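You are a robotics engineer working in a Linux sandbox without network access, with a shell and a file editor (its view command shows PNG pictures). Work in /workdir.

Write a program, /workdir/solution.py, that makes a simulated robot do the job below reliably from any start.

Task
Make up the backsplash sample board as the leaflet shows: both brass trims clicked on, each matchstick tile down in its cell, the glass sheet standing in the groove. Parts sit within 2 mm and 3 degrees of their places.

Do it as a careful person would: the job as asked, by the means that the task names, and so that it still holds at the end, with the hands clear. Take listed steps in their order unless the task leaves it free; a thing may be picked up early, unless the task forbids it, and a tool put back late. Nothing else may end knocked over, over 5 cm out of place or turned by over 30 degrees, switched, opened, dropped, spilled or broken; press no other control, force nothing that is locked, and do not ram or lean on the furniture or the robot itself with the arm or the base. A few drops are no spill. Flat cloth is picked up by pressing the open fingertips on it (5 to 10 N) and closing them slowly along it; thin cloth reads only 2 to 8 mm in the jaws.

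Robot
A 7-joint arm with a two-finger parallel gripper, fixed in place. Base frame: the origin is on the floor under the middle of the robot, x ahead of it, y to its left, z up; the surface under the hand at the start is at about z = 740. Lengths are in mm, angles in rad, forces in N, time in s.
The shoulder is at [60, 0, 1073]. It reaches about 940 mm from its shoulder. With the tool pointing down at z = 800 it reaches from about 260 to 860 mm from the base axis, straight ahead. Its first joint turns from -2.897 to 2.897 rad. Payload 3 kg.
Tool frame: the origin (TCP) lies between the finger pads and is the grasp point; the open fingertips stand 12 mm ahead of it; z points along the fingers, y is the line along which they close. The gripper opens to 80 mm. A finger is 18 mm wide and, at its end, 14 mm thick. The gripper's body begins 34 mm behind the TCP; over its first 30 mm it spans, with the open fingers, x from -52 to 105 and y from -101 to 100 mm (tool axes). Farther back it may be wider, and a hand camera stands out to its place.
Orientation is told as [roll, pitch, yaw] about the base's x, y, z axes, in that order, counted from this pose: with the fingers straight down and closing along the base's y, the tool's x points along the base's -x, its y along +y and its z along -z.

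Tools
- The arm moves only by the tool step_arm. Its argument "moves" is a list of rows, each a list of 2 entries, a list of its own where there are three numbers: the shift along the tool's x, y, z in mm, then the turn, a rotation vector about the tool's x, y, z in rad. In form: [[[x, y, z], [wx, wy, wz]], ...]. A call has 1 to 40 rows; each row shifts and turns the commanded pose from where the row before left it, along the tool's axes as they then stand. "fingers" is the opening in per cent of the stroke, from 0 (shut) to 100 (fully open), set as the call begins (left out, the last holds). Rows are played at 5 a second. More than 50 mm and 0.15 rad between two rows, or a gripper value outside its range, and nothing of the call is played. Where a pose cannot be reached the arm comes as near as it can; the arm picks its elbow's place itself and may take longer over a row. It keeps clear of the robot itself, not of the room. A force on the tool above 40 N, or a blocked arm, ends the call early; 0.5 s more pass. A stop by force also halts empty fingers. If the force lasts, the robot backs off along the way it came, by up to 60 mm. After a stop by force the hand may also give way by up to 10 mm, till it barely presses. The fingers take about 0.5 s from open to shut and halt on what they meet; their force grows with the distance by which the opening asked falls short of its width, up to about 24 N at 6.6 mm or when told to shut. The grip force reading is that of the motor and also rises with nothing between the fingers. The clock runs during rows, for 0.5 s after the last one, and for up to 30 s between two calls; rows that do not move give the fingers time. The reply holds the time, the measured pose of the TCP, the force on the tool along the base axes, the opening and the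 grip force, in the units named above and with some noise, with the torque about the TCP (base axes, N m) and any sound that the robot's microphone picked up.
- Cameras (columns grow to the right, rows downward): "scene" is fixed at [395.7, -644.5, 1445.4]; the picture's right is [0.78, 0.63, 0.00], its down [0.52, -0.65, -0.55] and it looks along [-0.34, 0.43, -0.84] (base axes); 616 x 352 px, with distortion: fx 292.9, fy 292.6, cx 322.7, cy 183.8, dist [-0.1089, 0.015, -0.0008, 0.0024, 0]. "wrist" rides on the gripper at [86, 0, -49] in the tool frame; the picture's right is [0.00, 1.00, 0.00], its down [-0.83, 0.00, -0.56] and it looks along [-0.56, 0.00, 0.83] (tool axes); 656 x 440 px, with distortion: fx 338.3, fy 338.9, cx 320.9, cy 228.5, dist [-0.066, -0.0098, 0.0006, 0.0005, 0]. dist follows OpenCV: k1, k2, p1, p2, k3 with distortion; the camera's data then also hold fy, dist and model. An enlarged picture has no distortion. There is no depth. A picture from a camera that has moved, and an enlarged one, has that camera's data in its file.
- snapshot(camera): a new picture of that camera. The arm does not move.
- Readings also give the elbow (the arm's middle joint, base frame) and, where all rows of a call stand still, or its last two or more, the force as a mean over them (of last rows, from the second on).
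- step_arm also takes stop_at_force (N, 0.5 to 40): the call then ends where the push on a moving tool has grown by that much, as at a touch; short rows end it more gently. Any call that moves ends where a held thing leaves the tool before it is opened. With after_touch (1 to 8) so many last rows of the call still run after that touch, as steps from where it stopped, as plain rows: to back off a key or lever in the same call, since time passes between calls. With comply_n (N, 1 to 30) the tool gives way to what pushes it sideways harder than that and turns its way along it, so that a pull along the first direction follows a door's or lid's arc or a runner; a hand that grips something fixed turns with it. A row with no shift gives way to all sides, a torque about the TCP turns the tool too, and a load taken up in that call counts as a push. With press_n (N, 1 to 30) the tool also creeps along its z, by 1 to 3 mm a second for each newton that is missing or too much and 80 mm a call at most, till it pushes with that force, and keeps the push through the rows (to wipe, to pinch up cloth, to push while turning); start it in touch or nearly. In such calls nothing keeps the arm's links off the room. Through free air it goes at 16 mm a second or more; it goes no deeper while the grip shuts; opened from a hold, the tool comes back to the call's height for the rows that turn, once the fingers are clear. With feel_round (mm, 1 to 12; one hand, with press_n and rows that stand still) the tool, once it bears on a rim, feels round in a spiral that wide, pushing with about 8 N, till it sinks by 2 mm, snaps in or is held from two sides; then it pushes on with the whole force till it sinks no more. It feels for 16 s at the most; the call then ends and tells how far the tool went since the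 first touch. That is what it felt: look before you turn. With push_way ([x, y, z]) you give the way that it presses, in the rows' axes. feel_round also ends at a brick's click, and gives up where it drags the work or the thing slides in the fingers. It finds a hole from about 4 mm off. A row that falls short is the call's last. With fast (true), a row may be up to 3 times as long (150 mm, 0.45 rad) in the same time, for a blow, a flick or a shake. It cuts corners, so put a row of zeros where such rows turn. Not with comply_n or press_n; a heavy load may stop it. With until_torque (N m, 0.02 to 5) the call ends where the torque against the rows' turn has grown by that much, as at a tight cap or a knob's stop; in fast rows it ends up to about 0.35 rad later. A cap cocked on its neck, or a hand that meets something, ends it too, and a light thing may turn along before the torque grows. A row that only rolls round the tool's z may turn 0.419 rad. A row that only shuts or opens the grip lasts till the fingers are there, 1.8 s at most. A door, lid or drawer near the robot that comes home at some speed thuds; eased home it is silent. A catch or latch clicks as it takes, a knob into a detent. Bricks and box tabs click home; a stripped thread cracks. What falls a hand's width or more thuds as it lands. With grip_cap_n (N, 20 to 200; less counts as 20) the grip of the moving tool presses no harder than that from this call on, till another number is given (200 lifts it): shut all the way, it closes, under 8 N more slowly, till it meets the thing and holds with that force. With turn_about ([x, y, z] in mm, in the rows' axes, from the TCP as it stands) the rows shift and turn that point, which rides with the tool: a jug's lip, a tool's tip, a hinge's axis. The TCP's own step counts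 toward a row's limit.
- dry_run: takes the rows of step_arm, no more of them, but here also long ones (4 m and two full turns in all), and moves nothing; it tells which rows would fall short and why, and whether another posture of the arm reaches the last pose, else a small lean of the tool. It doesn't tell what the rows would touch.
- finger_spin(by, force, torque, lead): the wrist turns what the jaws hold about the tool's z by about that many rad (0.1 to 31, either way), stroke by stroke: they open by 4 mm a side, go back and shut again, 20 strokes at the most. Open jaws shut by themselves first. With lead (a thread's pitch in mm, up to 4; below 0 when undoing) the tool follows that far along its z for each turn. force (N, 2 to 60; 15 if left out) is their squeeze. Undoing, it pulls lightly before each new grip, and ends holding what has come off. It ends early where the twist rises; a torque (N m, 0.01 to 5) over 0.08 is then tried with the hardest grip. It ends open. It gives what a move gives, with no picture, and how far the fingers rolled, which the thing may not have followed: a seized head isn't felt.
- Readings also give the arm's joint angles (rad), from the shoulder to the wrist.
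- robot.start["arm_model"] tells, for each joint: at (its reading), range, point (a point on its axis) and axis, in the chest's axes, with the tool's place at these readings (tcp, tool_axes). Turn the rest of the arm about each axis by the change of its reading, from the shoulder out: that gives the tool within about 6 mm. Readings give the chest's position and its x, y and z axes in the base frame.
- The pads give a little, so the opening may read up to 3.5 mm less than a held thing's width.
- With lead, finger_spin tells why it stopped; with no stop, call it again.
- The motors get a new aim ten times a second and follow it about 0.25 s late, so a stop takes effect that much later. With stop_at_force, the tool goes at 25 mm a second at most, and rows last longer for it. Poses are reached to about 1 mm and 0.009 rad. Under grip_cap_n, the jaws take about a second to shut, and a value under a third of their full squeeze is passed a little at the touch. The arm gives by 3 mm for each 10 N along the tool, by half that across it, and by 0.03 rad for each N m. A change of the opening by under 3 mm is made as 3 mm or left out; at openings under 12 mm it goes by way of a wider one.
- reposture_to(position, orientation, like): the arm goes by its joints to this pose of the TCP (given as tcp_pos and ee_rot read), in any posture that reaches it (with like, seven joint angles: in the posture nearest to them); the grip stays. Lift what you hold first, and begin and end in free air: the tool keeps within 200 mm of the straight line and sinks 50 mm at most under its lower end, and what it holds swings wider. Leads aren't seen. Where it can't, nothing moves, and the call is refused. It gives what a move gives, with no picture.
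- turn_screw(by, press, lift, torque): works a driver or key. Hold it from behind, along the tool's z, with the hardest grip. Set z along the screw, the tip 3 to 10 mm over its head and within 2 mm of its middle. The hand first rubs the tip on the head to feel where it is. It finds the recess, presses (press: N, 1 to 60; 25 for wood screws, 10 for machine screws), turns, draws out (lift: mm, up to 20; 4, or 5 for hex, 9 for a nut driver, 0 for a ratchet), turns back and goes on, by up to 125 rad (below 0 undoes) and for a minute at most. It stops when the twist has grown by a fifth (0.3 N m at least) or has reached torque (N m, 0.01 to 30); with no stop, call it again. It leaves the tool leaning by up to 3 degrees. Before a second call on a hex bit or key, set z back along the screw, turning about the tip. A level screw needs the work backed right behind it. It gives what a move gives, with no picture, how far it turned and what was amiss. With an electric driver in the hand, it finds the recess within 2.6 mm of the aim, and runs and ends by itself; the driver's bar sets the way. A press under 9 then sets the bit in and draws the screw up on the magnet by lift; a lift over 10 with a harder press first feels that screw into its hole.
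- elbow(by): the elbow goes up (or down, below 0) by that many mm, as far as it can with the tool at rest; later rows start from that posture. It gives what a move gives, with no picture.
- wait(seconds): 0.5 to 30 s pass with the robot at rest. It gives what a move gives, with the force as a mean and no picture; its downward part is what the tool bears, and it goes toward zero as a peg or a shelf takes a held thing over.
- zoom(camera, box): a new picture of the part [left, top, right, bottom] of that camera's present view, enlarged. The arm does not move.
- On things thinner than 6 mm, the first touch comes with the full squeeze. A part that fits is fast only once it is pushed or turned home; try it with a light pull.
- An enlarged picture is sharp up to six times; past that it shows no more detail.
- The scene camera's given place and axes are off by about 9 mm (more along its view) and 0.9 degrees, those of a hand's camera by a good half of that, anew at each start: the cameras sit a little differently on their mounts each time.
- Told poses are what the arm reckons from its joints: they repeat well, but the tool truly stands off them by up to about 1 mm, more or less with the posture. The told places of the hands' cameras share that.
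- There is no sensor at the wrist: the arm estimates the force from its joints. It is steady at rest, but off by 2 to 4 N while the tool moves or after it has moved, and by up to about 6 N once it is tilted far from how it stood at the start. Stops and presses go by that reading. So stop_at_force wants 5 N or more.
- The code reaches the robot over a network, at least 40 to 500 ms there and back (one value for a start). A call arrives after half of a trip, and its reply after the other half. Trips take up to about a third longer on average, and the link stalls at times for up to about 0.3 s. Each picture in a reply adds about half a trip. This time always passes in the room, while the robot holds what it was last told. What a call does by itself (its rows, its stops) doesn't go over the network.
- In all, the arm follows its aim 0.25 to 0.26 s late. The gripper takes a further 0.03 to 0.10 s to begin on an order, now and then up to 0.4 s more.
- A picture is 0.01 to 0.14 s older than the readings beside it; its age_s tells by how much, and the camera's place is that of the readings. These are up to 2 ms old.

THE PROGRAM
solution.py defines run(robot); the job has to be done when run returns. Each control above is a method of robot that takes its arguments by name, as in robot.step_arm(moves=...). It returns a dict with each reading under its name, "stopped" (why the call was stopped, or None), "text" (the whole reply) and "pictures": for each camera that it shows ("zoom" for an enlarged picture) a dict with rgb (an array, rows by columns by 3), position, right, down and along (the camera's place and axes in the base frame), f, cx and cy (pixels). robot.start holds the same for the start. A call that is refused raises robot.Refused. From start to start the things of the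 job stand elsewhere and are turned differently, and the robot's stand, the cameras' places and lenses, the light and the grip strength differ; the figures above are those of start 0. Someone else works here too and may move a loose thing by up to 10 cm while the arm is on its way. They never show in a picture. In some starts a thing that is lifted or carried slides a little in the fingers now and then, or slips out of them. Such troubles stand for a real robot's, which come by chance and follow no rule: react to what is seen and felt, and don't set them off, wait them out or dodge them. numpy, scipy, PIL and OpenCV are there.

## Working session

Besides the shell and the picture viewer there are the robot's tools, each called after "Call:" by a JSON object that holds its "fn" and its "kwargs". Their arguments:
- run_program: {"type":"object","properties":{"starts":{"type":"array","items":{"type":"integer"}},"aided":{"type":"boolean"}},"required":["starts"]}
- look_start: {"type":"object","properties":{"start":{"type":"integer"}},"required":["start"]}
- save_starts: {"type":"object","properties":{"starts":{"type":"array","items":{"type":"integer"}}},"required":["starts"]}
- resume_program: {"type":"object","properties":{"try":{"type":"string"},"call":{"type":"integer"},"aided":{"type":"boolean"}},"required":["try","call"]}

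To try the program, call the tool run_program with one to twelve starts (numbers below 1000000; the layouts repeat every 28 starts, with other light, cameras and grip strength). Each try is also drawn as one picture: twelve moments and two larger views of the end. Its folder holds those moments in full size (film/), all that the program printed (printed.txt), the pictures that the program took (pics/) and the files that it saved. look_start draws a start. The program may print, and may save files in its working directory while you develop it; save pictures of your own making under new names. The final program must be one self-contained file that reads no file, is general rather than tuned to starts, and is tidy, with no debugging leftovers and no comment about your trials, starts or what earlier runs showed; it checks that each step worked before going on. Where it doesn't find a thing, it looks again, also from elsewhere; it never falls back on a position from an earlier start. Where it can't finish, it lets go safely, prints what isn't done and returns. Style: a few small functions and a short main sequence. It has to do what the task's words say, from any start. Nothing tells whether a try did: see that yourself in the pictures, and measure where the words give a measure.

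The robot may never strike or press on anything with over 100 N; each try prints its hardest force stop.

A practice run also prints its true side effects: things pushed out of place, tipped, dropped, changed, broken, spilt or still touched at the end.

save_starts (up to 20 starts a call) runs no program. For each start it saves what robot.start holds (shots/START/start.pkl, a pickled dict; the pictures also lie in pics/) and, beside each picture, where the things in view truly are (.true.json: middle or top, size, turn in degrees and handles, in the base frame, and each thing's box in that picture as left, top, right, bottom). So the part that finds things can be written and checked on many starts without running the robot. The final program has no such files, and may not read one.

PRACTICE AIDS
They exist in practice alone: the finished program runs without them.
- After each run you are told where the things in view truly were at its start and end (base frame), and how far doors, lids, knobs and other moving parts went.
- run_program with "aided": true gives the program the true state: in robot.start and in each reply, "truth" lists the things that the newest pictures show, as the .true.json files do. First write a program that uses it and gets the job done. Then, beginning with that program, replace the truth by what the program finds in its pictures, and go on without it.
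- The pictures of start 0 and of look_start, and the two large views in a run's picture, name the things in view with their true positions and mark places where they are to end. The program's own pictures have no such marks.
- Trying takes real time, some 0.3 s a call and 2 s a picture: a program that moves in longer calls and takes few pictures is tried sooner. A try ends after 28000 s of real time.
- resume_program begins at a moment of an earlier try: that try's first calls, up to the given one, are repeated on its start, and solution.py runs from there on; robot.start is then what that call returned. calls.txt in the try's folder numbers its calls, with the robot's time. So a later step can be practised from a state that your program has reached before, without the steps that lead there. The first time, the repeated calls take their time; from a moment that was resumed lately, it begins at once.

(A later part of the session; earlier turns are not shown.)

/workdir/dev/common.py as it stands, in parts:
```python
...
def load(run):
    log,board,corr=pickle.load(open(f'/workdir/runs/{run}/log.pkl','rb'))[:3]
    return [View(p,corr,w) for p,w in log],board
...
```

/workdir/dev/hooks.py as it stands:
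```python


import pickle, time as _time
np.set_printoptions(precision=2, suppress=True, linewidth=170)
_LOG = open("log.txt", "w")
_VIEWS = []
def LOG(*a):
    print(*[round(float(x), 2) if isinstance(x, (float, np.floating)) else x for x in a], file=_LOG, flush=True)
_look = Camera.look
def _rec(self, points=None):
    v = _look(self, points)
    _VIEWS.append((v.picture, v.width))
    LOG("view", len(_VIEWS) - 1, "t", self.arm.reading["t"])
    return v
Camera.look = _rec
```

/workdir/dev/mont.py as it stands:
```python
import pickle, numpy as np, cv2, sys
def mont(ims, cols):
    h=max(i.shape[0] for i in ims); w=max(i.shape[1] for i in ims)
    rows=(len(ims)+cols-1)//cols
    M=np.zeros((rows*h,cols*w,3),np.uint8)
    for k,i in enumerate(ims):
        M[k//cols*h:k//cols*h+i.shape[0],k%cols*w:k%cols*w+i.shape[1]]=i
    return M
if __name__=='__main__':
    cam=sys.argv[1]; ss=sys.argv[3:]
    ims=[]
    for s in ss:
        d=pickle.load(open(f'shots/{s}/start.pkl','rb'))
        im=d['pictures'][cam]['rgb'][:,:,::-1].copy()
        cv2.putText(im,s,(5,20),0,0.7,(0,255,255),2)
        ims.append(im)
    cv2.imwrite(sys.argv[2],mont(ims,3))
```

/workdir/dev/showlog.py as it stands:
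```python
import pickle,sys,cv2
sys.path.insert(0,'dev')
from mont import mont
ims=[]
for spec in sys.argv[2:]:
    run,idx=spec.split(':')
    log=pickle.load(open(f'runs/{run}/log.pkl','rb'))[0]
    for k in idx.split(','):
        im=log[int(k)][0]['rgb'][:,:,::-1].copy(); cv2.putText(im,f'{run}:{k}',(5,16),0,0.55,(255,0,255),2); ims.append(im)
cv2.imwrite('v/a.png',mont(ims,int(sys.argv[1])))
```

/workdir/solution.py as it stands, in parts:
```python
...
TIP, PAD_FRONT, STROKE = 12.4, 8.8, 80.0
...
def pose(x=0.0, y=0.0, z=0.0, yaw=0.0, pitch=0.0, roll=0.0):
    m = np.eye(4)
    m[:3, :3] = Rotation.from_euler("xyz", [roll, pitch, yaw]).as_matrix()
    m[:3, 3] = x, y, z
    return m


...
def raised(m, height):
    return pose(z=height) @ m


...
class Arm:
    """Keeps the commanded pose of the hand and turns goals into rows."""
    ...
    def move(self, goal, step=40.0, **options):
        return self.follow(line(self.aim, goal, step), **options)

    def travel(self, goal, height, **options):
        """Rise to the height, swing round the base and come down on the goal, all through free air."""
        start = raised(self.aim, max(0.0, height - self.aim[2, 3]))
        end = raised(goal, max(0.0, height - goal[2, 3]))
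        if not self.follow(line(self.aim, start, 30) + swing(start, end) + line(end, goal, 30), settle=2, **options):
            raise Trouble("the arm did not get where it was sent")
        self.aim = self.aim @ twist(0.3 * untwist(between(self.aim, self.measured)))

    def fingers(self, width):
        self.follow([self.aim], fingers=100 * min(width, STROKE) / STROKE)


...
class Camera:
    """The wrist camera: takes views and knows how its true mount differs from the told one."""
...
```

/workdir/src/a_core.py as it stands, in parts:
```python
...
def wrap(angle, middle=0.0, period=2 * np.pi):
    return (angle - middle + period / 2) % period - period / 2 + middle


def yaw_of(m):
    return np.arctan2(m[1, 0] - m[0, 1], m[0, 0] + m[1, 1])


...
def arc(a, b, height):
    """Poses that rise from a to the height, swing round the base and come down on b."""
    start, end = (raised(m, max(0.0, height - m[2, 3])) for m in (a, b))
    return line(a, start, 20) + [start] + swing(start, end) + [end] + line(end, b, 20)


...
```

```bash
cd /workdir; cat dev/truth.py; cat dev/exp1.py; ls shots | head -40; ls shots/0 shots/0/pics; cat runs/010_start0/log.txt | head -40; ls runs/010_start0 runs/010_start0/film
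```

```text
import json,glob,numpy as np
def truth(s):
    out={}
    for f in sorted(glob.glob(f'/workdir/shots/{s%28}/pics/*.true.json')):
        for t in json.load(open(f))['things']:
            out[(t['name'],tuple(t.get('centre',t.get('top',()))))]=t
    return list(out.values())

def true_at(robot, near):
    T=robot.snapshot(camera='wrist')['truth']
    T=T['things'] if isinstance(T,dict) else T
    t=min(T,key=lambda t:np.hypot(*(np.array(t['centre'][:2])-near[:2,3])))
    return pose(*t['centre'],np.radians(t['yaw'])),t
def run(robot):
    arm=Arm(robot); camera=Camera(arm)
    arm.travel(overlook(720,-0.9),1000,fingers=0)
    T=robot.snapshot(camera='wrist')['truth']
    for t in (T['things'] if isinstance(T,dict) else T):
        print(t['name'],t['centre'],t['size'])
    for yaw,pitch,roll in ((-0.7,-20,0),(-0.7,-28,0),(-0.7,-35,0),(0.87,0,22),(0.87,0,30),(-0.7,36,0),(-0.7,44,0),(-0.7,52,0)):
        g=pose(*((440,-400) if pitch>0 else (500,-400)),790,yaw)@pose(pitch=np.radians(pitch),roll=np.radians(roll))
        try: arm.travel(g,850)
        except Trouble: print(arm.reading['text']); continue
        arm.move(raised(g,-48),step=2,stop_at_force=6)
        print('touch',pitch,roll,arm.reading['tcp_pos'],arm.aim[2,3].round(1),arm.reading['force'],arm.reading['torque'])
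        arm.move(raised(arm.aim,30))
    at=pose(593,-224,745,np.radians(106))
    for tilt,deep,way,step,hy in ((0,2,(-40,0),4,np.pi),(0,4,(40,0),4,np.pi),(0,3,(-40,0),10,np.pi),(0,3,(0,-40),4,np.pi),(0,3,(40,0),4,np.pi/2),(30,2,(-40,0),4,np.pi-0.35),(30,3,(40,0),4,np.pi-0.35)):
        th=np.radians(tilt)
        g=pose(*at[:2,3],750,hy)@pose(pitch=th)@pose(-7*(tilt>0),0,TIP)
        arm.travel(raised(g,60),850)
        at,t=true_at(robot,at)
        g=pose(*at[:2,3],750,hy)@pose(pitch=th)@pose(-7*(tilt>0),0,TIP)
        arm.move(raised(g,5)); arm.move(raised(g,-5),step=1,stop_at_force=5)
        z=arm.aim[2,3]-g[2,3]
        arm.move(raised(arm.aim,-deep),settle=2); f=arm.reading['force']
        arm.move(pose(*way)@arm.aim,step=step); f2=arm.reading['force']
        arm.move(raised(arm.aim,50))
        new,t=true_at(robot,at)
        print('drag',tilt,deep,way,step,'z %.1f'%z,f,f2,(new-at)[:2,3],t['yaw'],t['tilt']); at=new
0
1
10
11
12
13
14
15
16
17
18
19
2
20
21
22
23
24
25
26
27
28
29
3
4
5
6
7
8
9
shots/0:
pics
start.pkl

shots/0/pics:
000_scene.json
000_scene.png
000_scene.true.json
000_wrist.json
000_wrist.png
000_wrist.true.json
view 0 t 2.8
view 1 t 6.3
view 2 t 9.3
cal 0.99 [587.57  -5.26 755.92]
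view 3 t 14.0
cal 0.93 [579.16  -5.52 756.56]
view 4 t 17.5
cal 0.96 [579.15  -5.93 756.79]
view 5 t 24.6
cal 0.99 [589.03   4.77 756.26]
view 6 t 28.1
cal 0.93 [588.52   4.22 755.94]
view 7 t 32.9
cal 1.0 [580.83   6.39 755.95]
[ 0.29 -0.39  0.01 -0.    0.   -0.  ] [-0.361, -0.642, -0.429, 2.768, -0.501, 0.51, -2.786]
view 8 t 38.5
[ 0.7  -0.02 -0.18  0.    0.    0.  ] [0.218, -0.613, -0.244, 2.782, -0.293, 0.473, -2.937]
view 9 t 42.6
[ 0.26 -0.04 -0.18 -0.   -0.   -0.  ] [0.827, -0.597, -0.086, 2.786, -0.103, 0.454, -3.061]
view 10 t 46.8
[-0.01 -0.15  0.02 -0.    0.   -0.  ] [0.833, 0.148, -0.176, 2.026, 0.056, 0.468, -3.178]
view 11 t 50.5
[-0.41 -0.5   0.15 -0.    0.   -0.  ] [0.534, 0.154, -0.319, 2.023, 0.098, 0.473, -3.206]
view 12 t 54.4
[-0.61 -0.36  0.08  0.    0.    0.  ] [0.311, 0.169, -0.541, 2.021, 0.171, 0.478, -3.259]
view 13 t 58.3
[-0.84 -0.34  0.   -0.   -0.    0.  ] [0.058, 0.201, -0.738, 2.011, 0.262, 0.494, -3.325]
view 14 t 62.4
runs/010_start0:
calls.txt
film
film.png
log.pkl
log.txt
pics
printed.txt
solution.py

runs/010_start0/film:
00_0s.png
01_6s.png
02_14s.png
03_14s.png
04_25s.png
05_33s.png
06_39s.png
07_47s.png
08_54s.png
09_54s.png
10_62s.png
11_63s.png
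```

View /workdir/start0/pics/000_scene.png

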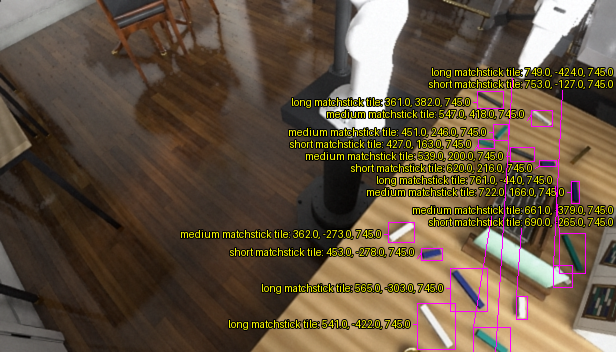

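```bash
cd /workdir; python dev/showlog.py 3 010_start0:8,9,10,11,12,13; python -c "
import cv2;print(cv2.imread('v/a.png').shape)"
```

```text
(888, 1968, 3)
```

View /workdir/v/a.png

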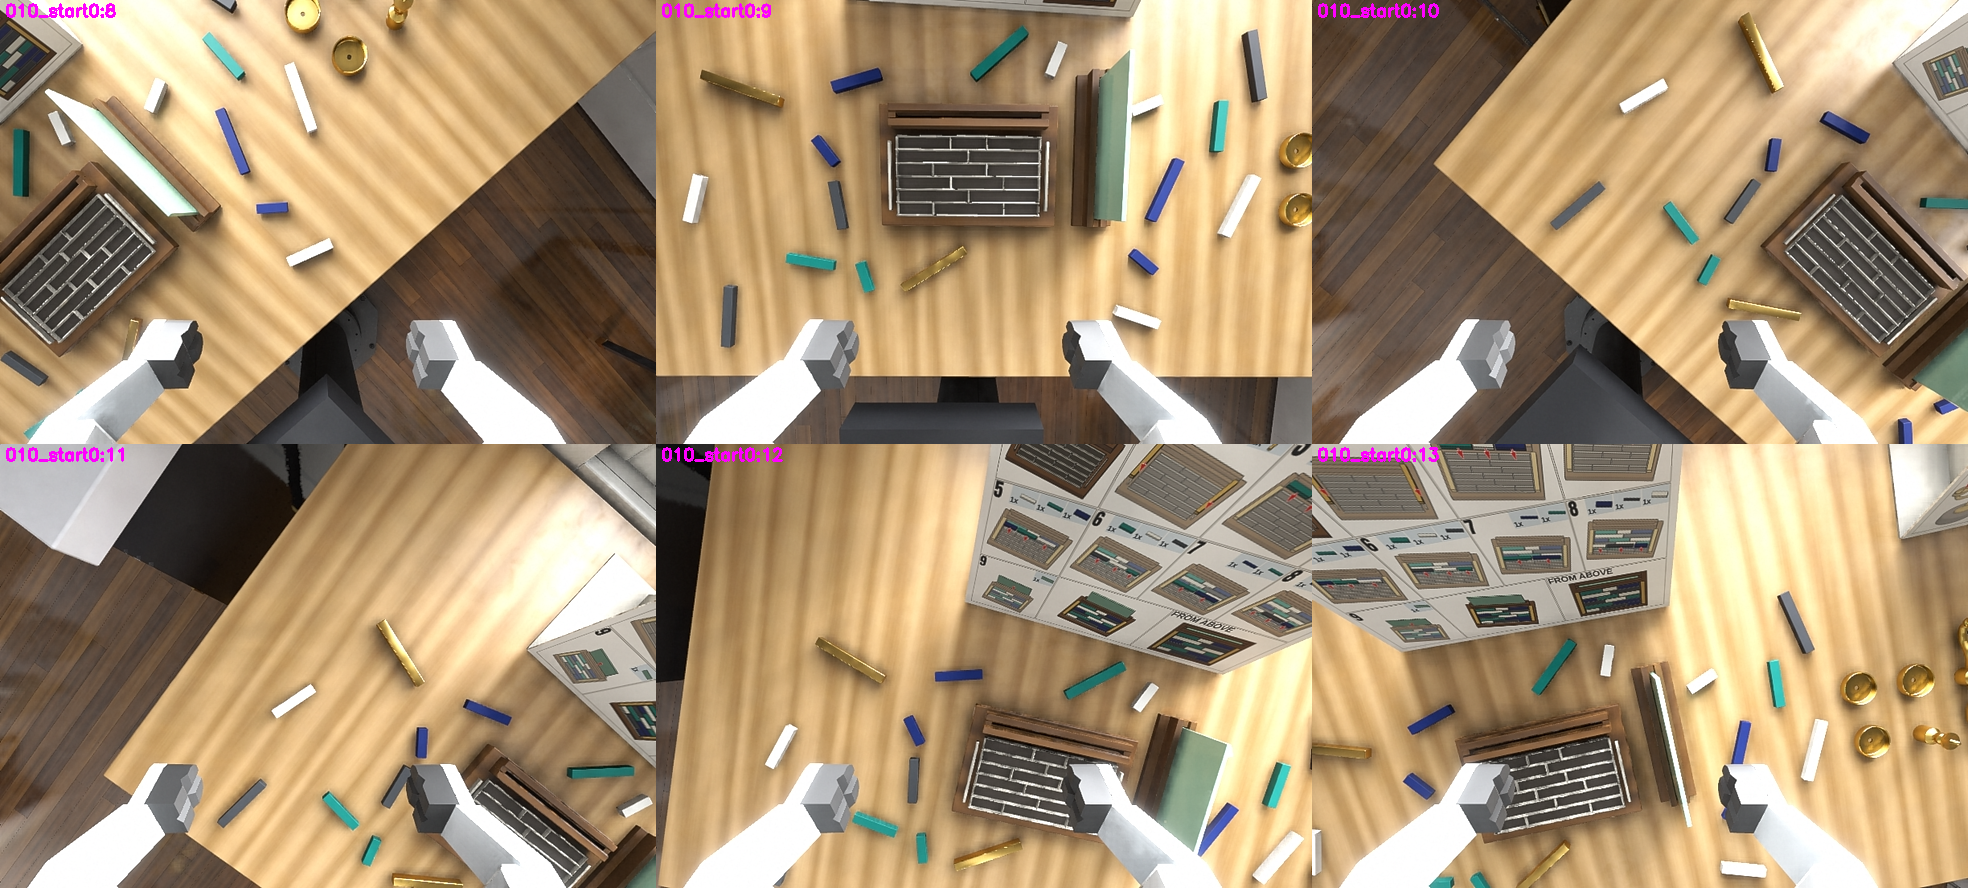

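```bash
cd /workdir; for r in 004 005 006 007 008; do echo == $r; sed -n '/^def run/,$p' runs/${r}_start0/solution.py | cut -c1-220 | head -60; done | head -190; cat runs/012_start19/printed.txt | tail -9
```

```text
== 004
def run(robot):
    a=Arm(robot)
    print(robot.start.get('truth'))
    p,R=cam_pose([900,-20,820],400,0,-0.45)
    r=a.go(p,R); print(r['text']); a.save('leaf',r)
    for i,b in enumerate([[160,130,500,440],[160,130,330,280],[330,130,500,280],[160,280,330,440],[330,280,500,440]]):
        z=robot.zoom(camera='wrist',box=b); a.save(f'leafz{i}',z); print(z['text'])
    p,R=cam_pose([610,0,750],260,0,0.598)
    r=a.go(p,R); a.save('board',r)
    z=robot.zoom(camera='wrist',box=[150,100,500,340]); a.save('boardz',z)
    z=robot.snapshot(camera='wrist'); print(z['text'])
== 005
def run(robot):
    a=Arm(robot); data=[]
    def shot(name,target,dist,yaw,pitch,boxes):
        p,R=cam_pose(target,dist,yaw,pitch)
        r=a.go(p,R,hold=2)
        for b in boxes:
            z=robot.zoom(camera='wrist',box=b)
            data.append(dict(name=name,pic=z['pictures']['zoom'],state={k:v for k,v in r.items() if k!='pictures'}))
    C=[321,228]
    def box(k,du=0,dv=0): return [C[0]+du-328/k,C[1]+dv-220/k,C[0]+du+328/k,C[1]+dv+220/k]
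    for yaw,pitch in [(0,0.598),(0,0),(0.8,0),(1.57,0),(-0.8,0.2),(0,-0.3),(-1.57,0.1)]:
        shot('board',[595,-10,750],300,yaw,pitch,[box(2)])
    shot('rail',[550,100,755],200,0,-0.4,[box(6)])
    shot('rail',[550,100,755],220,1.57,-0.3,[box(6)])
    shot('groove',[670,100,760],220,-1.57,-0.3,[box(5)])
    shot('trim',[450,50,745],200,0,0.598,[box(2.5)])
    shot('trim',[470,10,745],200,2.2-np.pi,-0.5,[box(4)])
    shot('trim',[450,50,745],200,0.6,-0.4,[box(2.5)])
    shot('glass',[620,-190,790],350,0,0.2,[box(1.5)])
    shot('glass',[620,-190,790],350,-1.2,-0.1,[box(1.5)])
    r=a.go([500,100,950],pose_R(0),fingers=100)
    for f in (100,40,18,0):
        r=a.go([500,100,950],pose_R(0),fingers=f,hold=4)
        z=robot.zoom(camera='wrist',box=[80,120,560,440] if f>50 else [200,280,440,440])
        data.append(dict(name='fingers',pic=z['pictures']['zoom'],state={k:v for k,v in r.items() if k!='pictures'}))
    pickle.dump(data,open('data.pkl','wb'))
== 006
def run(robot):
    a=Arm(robot)
    def show(tag,r): a.last=r; print(tag,r['t'],r['tcp_pos'],r['ee_rot'],r['force'],r['width'],r['grasp_force'],r['stopped'])
    Z=[[0,0,0],[0,0,0]]
    a.go([583,0,830],pose_R(-np.pi/2))
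    for i in range(3): show('wait',robot.wait(seconds=.5))
    for i in range(3): show('zero',robot.step_arm(moves=[Z]))
    for i in range(4): show('y+.3',robot.step_arm(moves=[[[0,.3,0],[0,0,0]]]))
    for i in range(4): show('y-.3',robot.step_arm(moves=[[[0,-.3,0],[0,0,0]]]))
    for i in range(3): show('rz',robot.step_arm(moves=[[[0,0,0],[0,0,.003]]]))
    for i in range(2):
        show('down30',robot.step_arm(moves=[[[0,0,10],[0,0,0]]]*3)); show('wait',robot.wait(seconds=.5))
        show('up30',robot.step_arm(moves=[[[0,0,-10],[0,0,0]]]*3)); show('wait',robot.wait(seconds=.5))
    for i in range(2):
        show('down30s',robot.step_arm(moves=[[[0,0,3],[0,0,0]]]*10+[Z]*3)); show('wait',robot.wait(seconds=.5))
        show('up30s',robot.step_arm(moves=[[[0,0,-3],[0,0,0]]]*10+[Z]*3)); show('wait',robot.wait(seconds=.5))
    R=pose_R(0)
    a.go([450,-100,800],R,fingers=0)
    a.go([450,-100,760],R)
    show('touch',robot.step_arm(moves=[[[0,0,1],[0,0,0]]]*15,stop_at_force=6))
    show('wait',robot.wait(seconds=.5))
    show('zero',robot.step_arm(moves=[Z]*3))
    for i in range(4): show('down1',robot.step_arm(moves=[[[0,0,1],[0,0,0]],Z,Z]))
    for i in range(6): show('up1',robot.step_arm(moves=[[[0,0,-1],[0,0,0]],Z,Z]))
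    a.go([450,-100,830],R,fingers=40)
    R=pose_R(np.radians(81))
    a.go([451,246,830],R); a.go([451,246,757],R,step=20,hold=2)
    show('shut',robot.step_arm(moves=[Z],fingers=0))
    a.go([451,246,800],R,step=20)
    a.save('hold',robot.zoom(camera='wrist',box=[160,180,480,440]))
    a.go([583+47.5,65,810],pose_R(np.pi/2),hold=2)
    a.save('hold2',robot.zoom(camera='wrist',box=[160,180,480,440]))
    a.save('hold3',robot.snapshot(camera='wrist'))
    a.save('sc',robot.zoom(camera='scene',box=[470,80,616,240]))
    a.go([583+47.5,65,790],pose_R(np.pi/2),hold=2)
    show('touch',robot.step_arm(moves=[[[0,0,1],[0,0,0]]]*15,stop_at_force=6))
    show('wait',robot.wait(seconds=.5))
    a.save('hold4',robot.zoom(camera='wrist',box=[160,180,480,440]))
    show('open',robot.step_arm(moves=[Z],fingers=25))
    show('up',robot.step_arm(moves=[[[0,0,-15],[0,0,0]]]*2))
    a.save('hold5',robot.zoom(camera='wrist',box=[160,120,480,380]))
== 007
def run(robot):
    a=Arm(robot); seen={}
    def look(p,R):
        a.go(p,R); r=robot.snapshot(camera='wrist')
        for t in r['truth']:
            if 'tile' not in t['name']: seen[str(t)]=1
    look(*cam_pose([520,20,750],220,0,0.598))
    look(*cam_pose([600,-150,750],260,0,0.598))
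    look(*cam_pose([900,-20,820],400,0,-0.45))
    look(*cam_pose([600,-600,750],400,-0.8,0.1))
    for s in seen: print(s)
    a.go([500,0,900],pose_R(0))
    for rows in ([[[-200,0,100],[0,0,0]]],[[[-200,0,100],[0,0,0]],[[-200,0,0],[0,0,0]]],[[[0,0,0],[0,0,2.5]]],[[[280,0,130],[0,0,0]]]):
        print(robot.dry_run(moves=rows))
== 008
def run(robot):
    a=Arm2(robot); r=np.radians
    a.to([441.7,53.4,830],pose_R(r(-58.1)),fingers=40)
    a.to([441.7,53.4,756.8],step=20,hold=2); a.grip(0)
    a.by([0,0,60],step=20); a.to([583,114.4,817],pose_R(0),hold=1); a.pic('p1')
    a.to([583,114.4,786],step=10)
    for i in range(9): a.by([0,0,-1],hold=2,tag='dn')
    a.pic('p2')
    a.grip(24); a.by([0,0,40]); a.pic('p3'); a.grip(0)
    a.by([0,0,-40],stop_at_force=6,step=3)
    for i in range(9): a.by([0,0,-1],hold=2,tag='press')
    a.by([0,0,70]); a.grip(80); a.pic('p4',[160,60,480,380])
    # end grip
    a.to([451,246,840],pose_R(r(-9))); a.to([451,246,757.5],step=15,hold=2); a.grip(0)
    a.by([0,0,60],step=20); a.to([630.5,65,817],pose_R(0),hold=1); a.pic('p5',[120,140,520,440])
    a.to([630.5,65,790],step=10); a.by([0,0,-15],stop_at_force=6,step=2); a.grip(80); a.by([0,0,60]); a.pic('p6',[160,60,480,380])
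    # drag
    a.to([547,418,840],pose_R(0.7),fingers=0); a.to([547,418,770]); a.by([0,0,-12],stop_at_force=5,step=2)
    a.by([0,0,-1.5],hold=2); a.by([-45,-38,0],step=10); a.by([0,0,80]); a.grip(30)
    # glass
    a.to([600,0,930],pose_R(0)); a.to([621.5,-190.7,900],pose_R(r(.6))); a.to([621.5,-190.7,828],step=15,hold=2); a.grip(0)
    a.by([0,0,55],step=10); a.pic('p7',[0,0,656,440])
    a.to([665.8,0,883],pose_R(r(90)),step=25); a.pic('p8',[0,0,656,440]); a.to([665.8,0,862],step=10)
    a.by([0,0,-30],stop_at_force=6,step=2); a.by([0,0,0],hold=3); a.grip(24); a.by([0,0,70]); a.grip(80)
    a.to(*cam_pose([665.8,0,800],300,0,0.1)); a.pic('p9',[100,60,540,380])
touch 44 0 [437.9, -399.4, 755.2] 755.2 [-1.6, 0.7, 2.0] [0.01, -0.23, 0.03]
touch 52 0 [437.8, -398.9, 754.7] 754.7 [-0.7, 0.4, 2.1] [0.09, -0.15, -0.02]
drag 0 2 (-40, 0) 4 z 0.2 [-1.3, 1.3, 5.6] [3.1, 0.4, 4.8] [-36.   0.] 106.0 0
drag 0 4 (40, 0) 4 z 0.0 [-3.2, 1.1, 10.5] [-5.3, -0.2, 10.3] [40.  0.] 106.0 0
drag 0 3 (-40, 0) 10 z 0.0 [-1.7, 1.0, 8.0] [3.6, -0.4, 6.0] [-39.  -1.] 106.0 0
drag 0 3 (0, -40) 4 z 0.0 [-1.8, 1.3, 7.4] [0.4, 0.5, 0.1] [ 1. -1.] 106.0 0
drag 0 3 (40, 0) 4 z 0.2 [-1.5, 1.5, 7.9] [-3.4, 0.0, 7.7] [35.  0.] 106.0 0
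drag 30 2 (-40, 0) 4 z 1.1 [-0.6, -0.8, 4.8] [2.4, -0.6, 4.4] [-40.   0.] 106.0 0
drag 30 3 (40, 0) 4 z 1.0 [0.1, -0.6, 6.7] [-3.0, -1.1, 7.5] [39.  1.] 105.0 0
```

```bash
cd /workdir; python - <<'E'
import pickle,sys,cv2
sys.path.insert(0,'dev')
from mont import mont
d=pickle.load(open('runs/005_start0/data.pkl','rb'))
ims=[x['pic']['rgb'][:,:,::-1].copy() for x in d if x['name'] in('rail','trim','groove')]
cv2.imwrite('v/a.png',mont(ims,3))
E
cat runs/007_start0/printed.txt | cut -c1-260 | head -14; ls runs/008_start0
```

```text
go [563.6  20.  881.1] -> [563.9, 19.9, 881.2] [0.005, 0.597, 0.005] t 2.0 F [0.3, 1.1, 2.1] w 80.0 None []
go [ 643.6 -150.   921.1] -> [643.3, -149.4, 920.8] [0.0, 0.599, 0.004] t 4.7 F [1.3, 0.9, 1.0] w 80.0 None []
go [ 652.3  -20.  1013.2] -> [653.0, -19.8, 1013.7] [-0.007, -0.448, -0.001] t 8.0 F [0.7, -0.7, 0.9] w 80.0 None []
go [ 523.2 -520.9 1044.2] -> [522.9, -520.4, 1042.8] [0.009, 0.097, -0.801] t 12.2 F [0.1, -0.6, 2.0] w 80.0 None []
go [500   0 900] -> [498.2, -1.5, 898.4] [-0.007, 0.007, 0.005] t 17.2 F [0.7, 0.4, 1.4] w 80.0 None []
{'stopped': None, 'text': 'every row is in reach', 'every row is in reach': '', 'truth': [{'name': 'medium matchstick tile', 'centre': [451.0, 246.0, 745.0], 'size': [74.0, 15.0, 10.0], 'yaw': 81.0, 'tilt': 0, 'foot_top_z': [740.0, 750.0]}, {'name': 'short mat
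{'stopped': None, 'text': 'would fall short: row 2 (row 2: the arm is stretched; short by 35.0 mm and 0.0 rad; no clear posture reaches the last pose from here)', 'would fall short': 'row 2 (row 2: the arm is stretched; short by 35.0 mm and 0.0 rad; no clear p
{'stopped': None, 'text': 'every row is in reach', 'every row is in reach': '', 'truth': [{'name': 'medium matchstick tile', 'centre': [451.0, 246.0, 745.0], 'size': [74.0, 15.0, 10.0], 'yaw': 81.0, 'tilt': 0, 'foot_top_z': [740.0, 750.0]}, {'name': 'short mat
{'stopped': None, 'text': 'would fall short: row 1 (row 1: joint 4 at its end (1 is at the shoulder); short by 95.0 mm and 0.0 rad; no clear posture reaches the last pose from here; it does with the tool turned by [0.0, 0.524, 0.0] rad about the base axes)', '
calls.txt
film
film.png
p1.pkl
p2.pkl
p3.pkl
p4.pkl
p5.pkl
p6.pkl
p7.pkl
p8.pkl
p9.pkl
pics
printed.txt
solution.py
```

View /workdir/v/a.png

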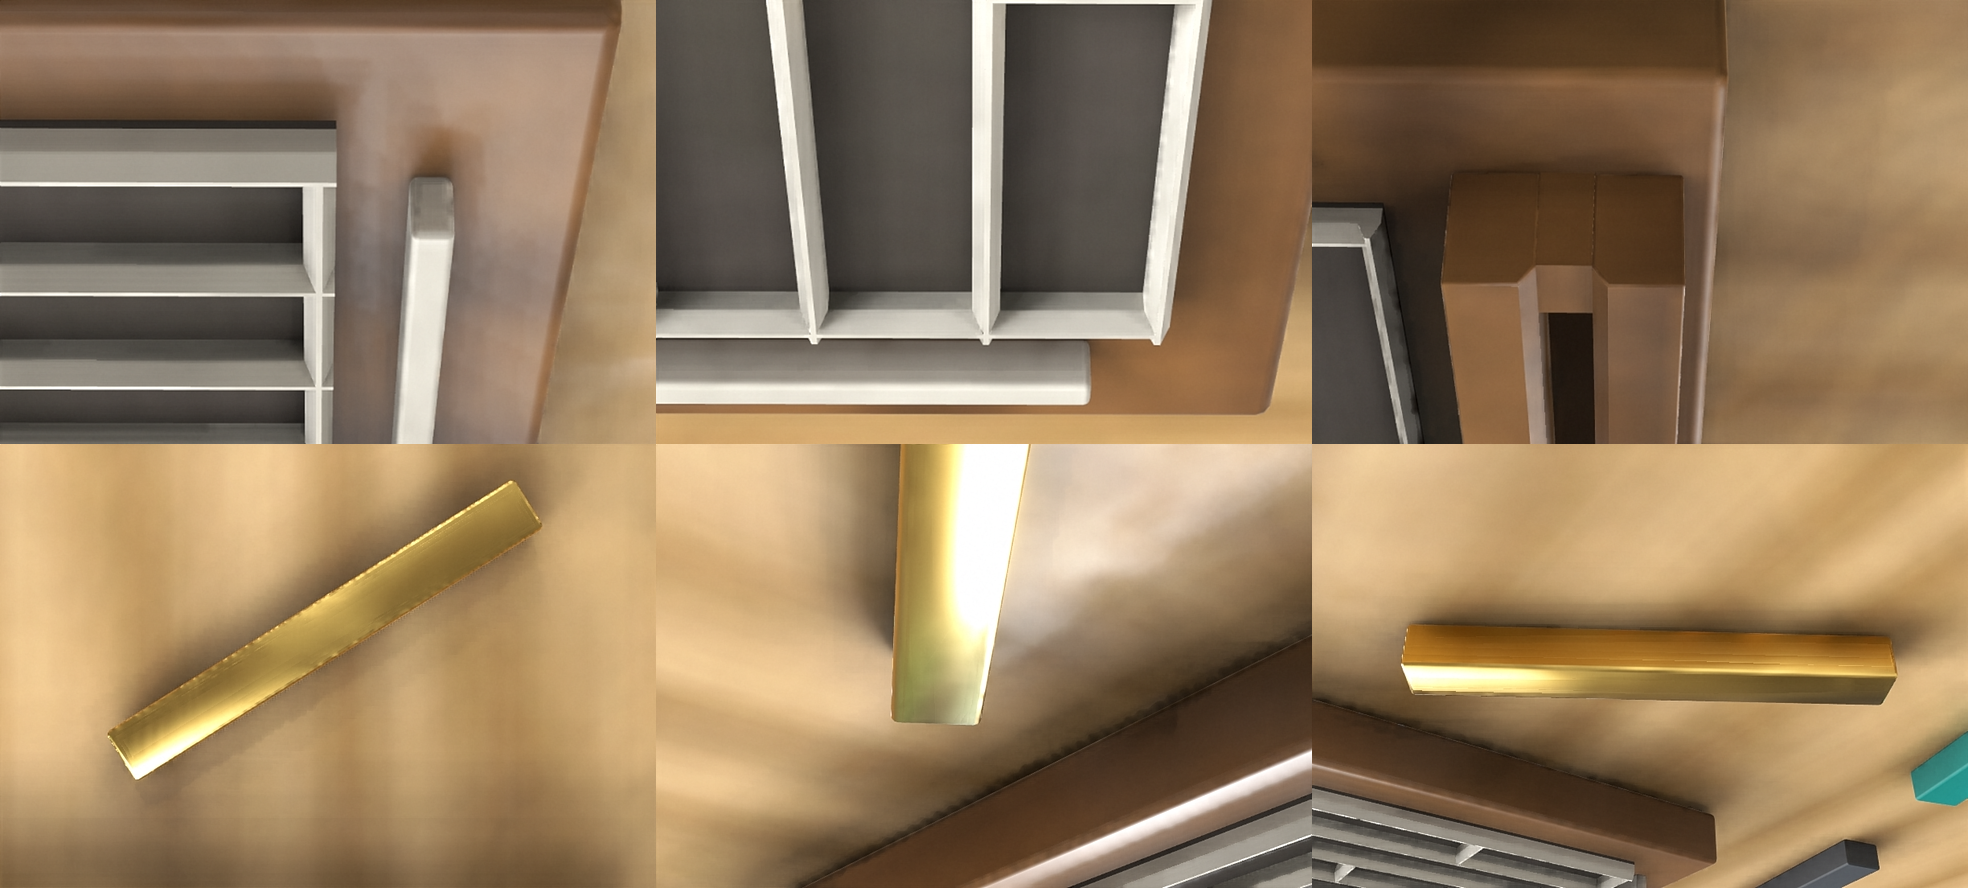

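```bash
cd /workdir; cat > dev/build.sh <<'E'
#!/bin/bash
# usage: dev/build.sh [extra files...]  (dev build with hooks)
cd /workdir; cat src/*.py dev/hooks.py "$@" > solution.py; python -m pyflakes solution.py 2>/dev/null | head; python -c "import ast;ast.parse(open('solution.py').read())"
E
chmod +x dev/build.sh
cat > dev/exp2.py <<'E'

def run(robot):
    arm=Arm(robot); camera=Camera(arm); r=np.radians
    def pic():
        _VIEWS.append((robot.zoom(camera='wrist',box=[140,120,520,400])['pictures']['zoom'],arm.width))
    def say(tag): print(tag,arm.reading['tcp_pos'],arm.reading['force'],arm.reading['torque'],arm.reading['width'],arm.reading.get('heard'),bool(arm.reading['stopped']))
    for y,roll in ((-135,0),(-114.4,0),(-100,0),(-92,0),(-114.4,-12)):
        g=pose(583,y,815,0,0,r(roll))
        arm.travel(arc(arm.aim,g,850),fingers=30)
        arm.move(raised(g,-35),step=2,stop_at_force=5); say('probe %s %s'%(y,roll))
        arm.move(raised(arm.aim,30))
    trim=pose(441.7,53.4,746,r(-58.1))
    G=pose(0,0,6-4+TIP)
    arm.travel(arc(arm.aim,trim@G,860),fingers=40); arm.fingers(0); say('grip')
    seat=pose(583,-114.4,768.3)
    place=seat@pose(0,6.9,-6)@pose(roll=r(-18))@pose(0,-6.9,6)@G
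    arm.travel(arc(arm.aim,raised(place,10),860)); pic()
    for k in range(12):
        arm.move(raised(arm.aim,-1),settle=2); say('dn')
        if arm.reading['force'][2]>5: break
    pic(); arm.fingers(21); pic(); arm.move(raised(arm.aim,40)); pic()
    press=pose(583,-114.4,800,-np.pi/2)
    arm.travel(arc(arm.aim,press,860),fingers=0); pic()
    arm.move(raised(press,-20),step=2,stop_at_force=5); say('touch')
    for k in range(6):
        arm.move(raised(arm.aim,-1),settle=2); say('press')
    arm.move(raised(arm.aim,50)); pic()
    pickle.dump((_VIEWS,None,None),open('log.pkl','wb'))
E
dev/build.sh dev/exp2.py
```

```text
(no output)
```

Call:
{"fn": "run_program", "kwargs": {"starts": [0]}}

```text
start 0: the program ran to its end; ended at 97 s after 47 calls; force stops 0; side effects: none; picture: runs/013_start0/film.png
truly, at the start (base frame, mm): medium matchstick tile middle [451.0, 246.0, 745.0], turned 81.0 degrees; short matchstick tile middle [690.0, -265.0, 745.0], turned 112.0 degrees; medium matchstick tile middle [722.0, 166.0, 745.0], turned 106.0 degrees; long matchstick tile middle [541.0, -422.0, 745.0], turned -23.0 degrees; long matchstick tile middle [361.0, 382.0, 745.0], turned 173.0 degrees; short matchstick tile middle [620.0, 216.0, 745.0], turned -143.0 degrees; medium matchstick tile middle [661.0, -379.0, 745.0], turned -1.0 degrees; medium matchstick tile middle [362.0, -273.0, 745.0], turned -108.0 degrees; medium matchstick tile middle [539.0, 200.0, 745.0], turned -171.0 degrees; medium matchstick tile middle [547.0, 418.0, 745.0], turned 162.0 degrees; short matchstick tile middle [427.0, 163.0, 745.0], turned 16.0 degrees; long matchstick tile middle [761.0, -44.0, 745.0], turned -49.0 degrees; long matchstick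 tile middle [565.0, -303.0, 745.0], turned -22.0 degrees; short matchstick tile middle [753.0, -127.0, 745.0], turned -21.0 degrees; long matchstick tile middle [749.0, -424.0, 745.0], turned 15.0 degrees; short matchstick tile middle [453.0, -278.0, 745.0], turned 51.0 degrees
truly, at the end (base frame, mm): medium matchstick tile middle [451.0, 246.0, 745.0], turned 81.0 degrees; short matchstick tile middle [690.0, -265.0, 745.0], turned 112.0 degrees; long matchstick tile middle [541.0, -422.0, 745.0], turned -23.0 degrees; long matchstick tile middle [361.0, 382.0, 745.0], turned 173.0 degrees; medium matchstick tile middle [661.0, -379.0, 745.0], turned -1.0 degrees; medium matchstick tile middle [362.0, -273.0, 745.0], turned -108.0 degrees; medium matchstick tile middle [539.0, 200.0, 745.0], turned -171.0 degrees; medium matchstick tile middle [547.0, 418.0, 745.0], turned 162.0 degrees; short matchstick tile middle [427.0, 163.0, 745.0], turned 16.0 degrees; long matchstick tile middle [761.0, -44.0, 745.0], turned -49.0 degrees; long matchstick tile middle [565.0, -303.0, 745.0], turned -22.0 degrees; short matchstick tile middle [753.0, -127.0, 745.0], turned -21.0 degrees; long matchstick tile middle [749.0, -424.0, 745.0], turned 15.0 degrees; short matchstick tile middle [453.0, -278.0, 745.0], turned 51.0 degrees; glass sheet middle [622.0, -193.0, 793.0], turned 1.0 degrees; edge trim middle [582.0, -114.0, 767.0], turned -90.0 degrees
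probe -135 0 [584.1, -135.2, 803.6] [0.2, 1.0, 1.9] [0.12, -0.01, -0.01] 24.4 None True
probe -114.4 0 [582.7, -114.3, 803.9] [-0.2, -0.1, 2.1] [0.11, -0.08, 0.08] 24.4 None True
probe -100 0 [583.5, -99.6, 803.4] [0.5, 0.0, 0.8] [0.2, -0.09, 0.03] 24.4 None True
probe -92 0 [582.7, -92.0, 780.5] [0.8, 0.1, 1.0] [0.17, -0.04, -0.06] 24.4 None False
probe -114.4 -12 [583.0, -114.7, 786.2] [1.3, -0.5, 1.7] [0.44, 0.1, 0.16] 24.4 None True
grip [441.2, 53.2, 760.4] [1.7, 0.1, 0.8] [0.19, 0.1, -0.1] 13.0 None False
dn [583.5, -108.1, 792.9] [0.2, -1.2, 0.2] [0.26, 0.12, -0.03] 13.0 None False
dn [583.6, -108.1, 791.8] [0.9, -1.0, 0.9] [0.3, 0.11, -0.06] 13.0 None False
dn [583.6, -108.2, 790.6] [0.2, -1.3, 0.6] [0.36, 0.06, -0.06] 13.0 None False
dn [583.6, -108.1, 789.6] [1.3, -1.6, 1.2] [0.5, 0.23, 0.0] 13.0 None False
dn [583.6, -108.1, 788.3] [1.0, -0.9, 1.4] [0.42, 0.22, 0.02] 13.0 None False
dn [583.8, -108.0, 787.3] [1.6, -1.2, 0.8] [0.37, 0.31, 0.06] 13.0 None False
dn [583.6, -108.1, 786.0] [1.4, -1.3, 1.8] [0.36, 0.28, 0.07] 13.0 None False
dn [583.6, -108.1, 786.1] [1.5, -1.3, 2.0] [0.37, 0.28, 0.06] 13.0 None False
dn [583.7, -108.1, 784.4] [1.0, -2.1, 1.0] [0.42, 0.19, 0.14] 13.0 None False
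dn [583.7, -108.1, 784.1] [0.5, -1.9, 3.0] [0.39, 0.11, 0.2] 13.0 None False
dn [583.7, -108.1, 784.0] [0.3, -2.1, 3.9] [0.4, 0.11, 0.2] 13.0 None False
dn [583.9, -108.3, 783.9] [-0.5, -2.2, 6.0] [0.42, 0.11, 0.2] 13.0 None False
touch [583.2, -114.5, 786.7] [0.2, -0.9, 2.6] [0.1, -0.11, -0.16] 0.0 None True
press [583.4, -114.5, 786.6] [0.2, -0.2, 5.1] [0.1, -0.09, -0.16] 0.0 None False
press [583.5, -114.5, 786.6] [-0.6, -0.1, 7.5] [0.1, -0.07, -0.17] 0.0 None False
press [583.6, -114.6, 786.5] [-1.6, 0.2, 10.0] [0.11, -0.05, -0.16] 0.0 None False
press [583.7, -114.6, 786.5] [-2.6, 0.5, 12.5] [0.1, -0.04, -0.16] 0.0 None False
press [583.6, -114.6, 786.5] [-3.5, 0.6, 14.9] [0.11, -0.02, -0.16] 0.0 None False
press [583.2, -114.5, 785.6] [-3.6, 1.6, 14.4] [0.03, 0.13, -0.12] 0.0 snap False
```

```bash
cd /workdir; python dev/showlog.py 3 013_start0:0,1,2,3,4,5; python -c "
import cv2;i=cv2.imread('v/a.png');cv2.imwrite('v/a.png',cv2.resize(i,None,fx=.7,fy=.7,interpolation=cv2.INTER_AREA))"
```

```text
(no output)
```

View /workdir/v/a.png

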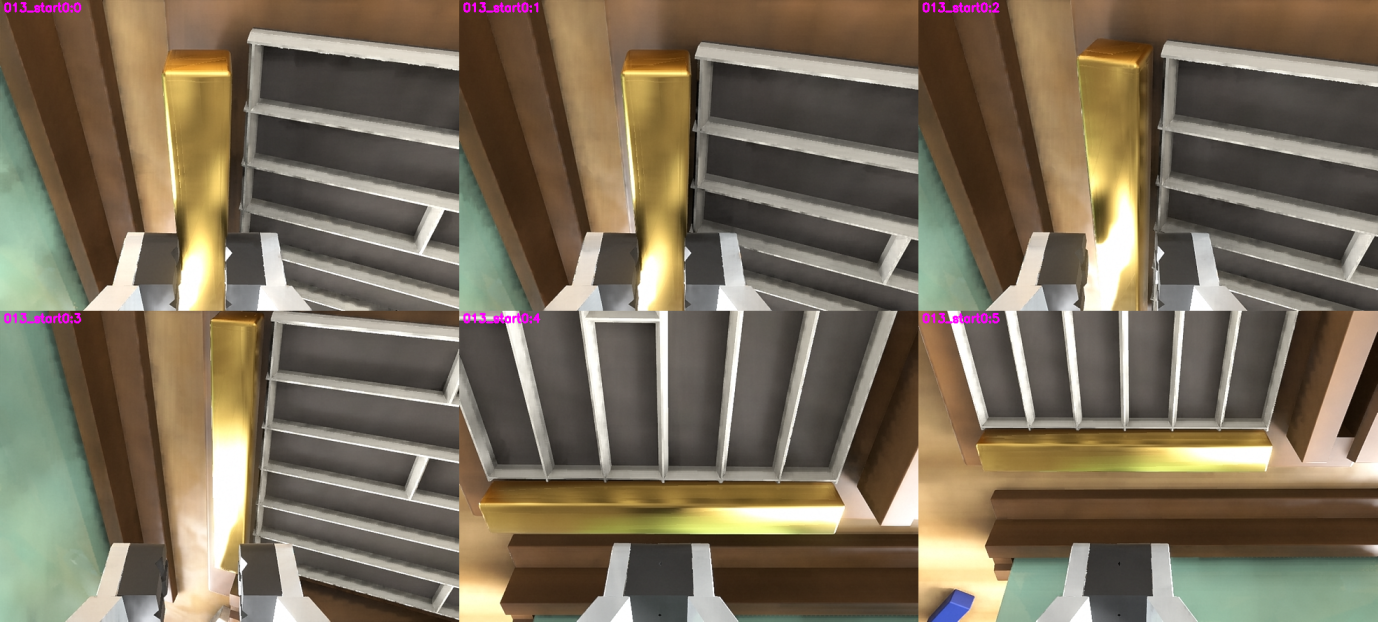

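```bash
cd /workdir; cat > dev/exp3.py <<'E'

def true_at(robot, near):
    T=robot.snapshot(camera='wrist')['truth']
    T=T['things'] if isinstance(T,dict) else T
    t=min(T,key=lambda t:np.hypot(*(np.array(t['centre'][:2])-near[:2,3])))
    return pose(*t['centre'],np.radians(t['yaw'])),t
def run(robot):
    arm=Arm(robot); r=np.radians
    at=pose(547,418,745,r(162))
    for tilt,hy,way,off in ((0,0,0,0),(0,0,180,0),(0,90,0,0),(0,90,180,0),(0,90,45,0),(0,45,225,0),(35,90,90,0),(35,90,0,0),(35,90,180,0),(35,90,270,4),(35,0,0,0),(35,0,180,0),(-25,0,90,0),(-25,45,270,0)):
        def hand():
            yaw=yaw_of(at)+r(hy); 
            if tilt>0: yaw=wrap(yaw,3.0,np.pi)
            else: yaw=wrap(yaw,0.7,np.pi)
            return pose(*(at@pose(0,off))[:2,3],750,yaw)@pose(pitch=r(tilt))@pose(-9*np.sign(tilt),0,TIP)
        try: arm.travel(arc(arm.aim,raised(hand(),70),820),fingers=0)
        except Trouble: print('skip',tilt,hy); continue
        at,t=true_at(robot,at); g=hand()
        arm.move(raised(g,5)); arm.move(raised(g,-5),step=1,stop_at_force=5)
        z=arm.aim[2,3]-g[2,3]
        arm.move(raised(arm.aim,-3),settle=2); f=arm.reading['force']
        d=(at@pose(yaw=r(way)))[:2,0]*40
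        arm.move(pose(*d)@arm.aim,step=6); f2=arm.reading['force']
        arm.move(raised(arm.aim,70))
        new,t=true_at(robot,at)
        print(tilt,hy,way,'z %.1f'%z,f[2],f2,'err',((new-at)[:2,3]-d).round(),t['yaw'],t['tilt']); at=new
E
dev/build.sh dev/exp3.py
```

```text
(no output)
```

Call:
{"fn": "run_program", "kwargs": {"starts": [0], "aided": true}}

```text
start 0: the program ran to its end; ended at 215 s after 112 calls; force stops 2, the hardest at 40 N; side effects: none; picture: runs/014_start0/film.png
truly, at the start (base frame, mm): medium matchstick tile middle [451.0, 246.0, 745.0], turned 81.0 degrees; short matchstick tile middle [690.0, -265.0, 745.0], turned 112.0 degrees; medium matchstick tile middle [722.0, 166.0, 745.0], turned 106.0 degrees; long matchstick tile middle [541.0, -422.0, 745.0], turned -23.0 degrees; long matchstick tile middle [361.0, 382.0, 745.0], turned 173.0 degrees; short matchstick tile middle [620.0, 216.0, 745.0], turned -143.0 degrees; medium matchstick tile middle [661.0, -379.0, 745.0], turned -1.0 degrees; medium matchstick tile middle [362.0, -273.0, 745.0], turned -108.0 degrees; medium matchstick tile middle [539.0, 200.0, 745.0], turned -171.0 degrees; medium matchstick tile middle [547.0, 418.0, 745.0], turned 162.0 degrees; short matchstick tile middle [427.0, 163.0, 745.0], turned 16.0 degrees; long matchstick tile middle [761.0, -44.0, 745.0], turned -49.0 degrees; long matchstick tile middle [565.0, -303.0, 745.0], turned -22.0 degrees; short matchstick tile middle [753.0, -127.0, 745.0], turned -21.0 degrees; long matchstick tile middle [749.0, -424.0, 745.0], turned 15.0 degrees; short matchstick tile middle [453.0, -278.0, 745.0], turned 51.0 degrees
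truly, at the end (base frame, mm): medium matchstick tile middle [451.0, 246.0, 745.0], turned 81.0 degrees; short matchstick tile middle [690.0, -265.0, 745.0], turned 112.0 degrees; medium matchstick tile middle [722.0, 166.0, 745.0], turned 106.0 degrees; long matchstick tile middle [541.0, -422.0, 745.0], turned -23.0 degrees; long matchstick tile middle [361.0, 382.0, 745.0], turned 173.0 degrees; short matchstick tile middle [620.0, 216.0, 745.0], turned -143.0 degrees; medium matchstick tile middle [661.0, -379.0, 745.0], turned -1.0 degrees; medium matchstick tile middle [362.0, -273.0, 745.0], turned -108.0 degrees; medium matchstick tile middle [539.0, 200.0, 745.0], turned -171.0 degrees; medium matchstick tile middle [498.0, 436.0, 745.0], turned 163.0 degrees; short matchstick tile middle [427.0, 163.0, 745.0], turned 16.0 degrees; long matchstick tile middle [761.0, -44.0, 745.0], turned -49.0 degrees; long matchstick tile middle [565.0, -303.0, 745.0], turned -22.0 degrees; short matchstick tile middle [753.0, -127.0, 745.0], turned -21.0 degrees; long matchstick tile middle [749.0, -424.0, 745.0], turned 15.0 degrees; short matchstick tile middle [453.0, -278.0, 745.0], turned 51.0 degrees
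0 0 0 z 0.0 7.2 [3.9, -1.4, 5.8] err [ 7. -0.] 162.0 0
0 0 180 z 0.0 6.9 [1.5, 0.1, 1.4] err [-16.   5.] 162.0 0
0 90 0 z -0.0 6.9 [2.2, -0.3, 7.2] err [1. 1.] 162.0 0
0 90 180 z 0.0 7.4 [1.0, -0.9, 1.3] err [-36.  12.] 162.0 0
0 90 45 z 0.2 7.7 [1.7, 0.4, 6.2] err [2. 1.] 163.0 0
0 45 225 z -0.0 7.9 [-2.7, -2.9, 7.0] err [-4. -3.] 162.0 0
35 90 90 z 0.2 9.3 [1.6, 4.5, 9.1] err [-2.  1.] 162.0 0
35 90 0 z 0.2 10.9 [1.3, 0.7, 10.5] err [ 1. -0.] 162.0 0
35 90 180 z 0.0 11.2 [-1.6, 1.2, 10.5] err [-1.  0.] 162.0 0
35 90 270 z 0.2 10.3 [-0.8, -2.2, 10.4] err [-0. -1.] 162.0 0
35 0 0 z 0.2 9.4 [2.8, -1.5, 8.3] err [0. 1.] 162.0 0
35 0 180 z 0.0 10.8 [0.4, -1.0, 8.0] err [-0.  0.] 162.0 0
-25 0 90 z 0.3 8.4 [1.7, 1.6, 8.1] err [-1.  1.] 162.0 0
-25 45 270 z 0.0 9.7 [0.7, -1.6, 6.8] err [ 1. -1.] 163.0 0
```

```bash
cd /workdir; sed -n 1,36p runs/014_start0/calls.txt | cut -c1-200 | grep -n -i -v "snapshot" | sed -n 8,32p
```

```text
11:11 21.3 s step_arm
12:12 24.1 s step_arm
13:13 25.7 s step_arm
14:14 27.9 s step_arm
15:15 29.8 s step_arm
17:17 35.1 s step_arm
19:19 37.6 s step_arm
20:20 40.3 s step_arm
21:21 41.9 s step_arm
22:22 44.2 s step_arm
23:23 46.1 s step_arm
25:25 49.0 s step_arm
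27:27 51.6 s step_arm
28:28 54.5 s step_arm
29:29 56.1 s step_arm
30:30 57.5 s step_arm
31:31 59.3 s step_arm
33:33 62.1 s step_arm
35:35 64.7 s step_arm
36:36 67.2 s step_arm
```

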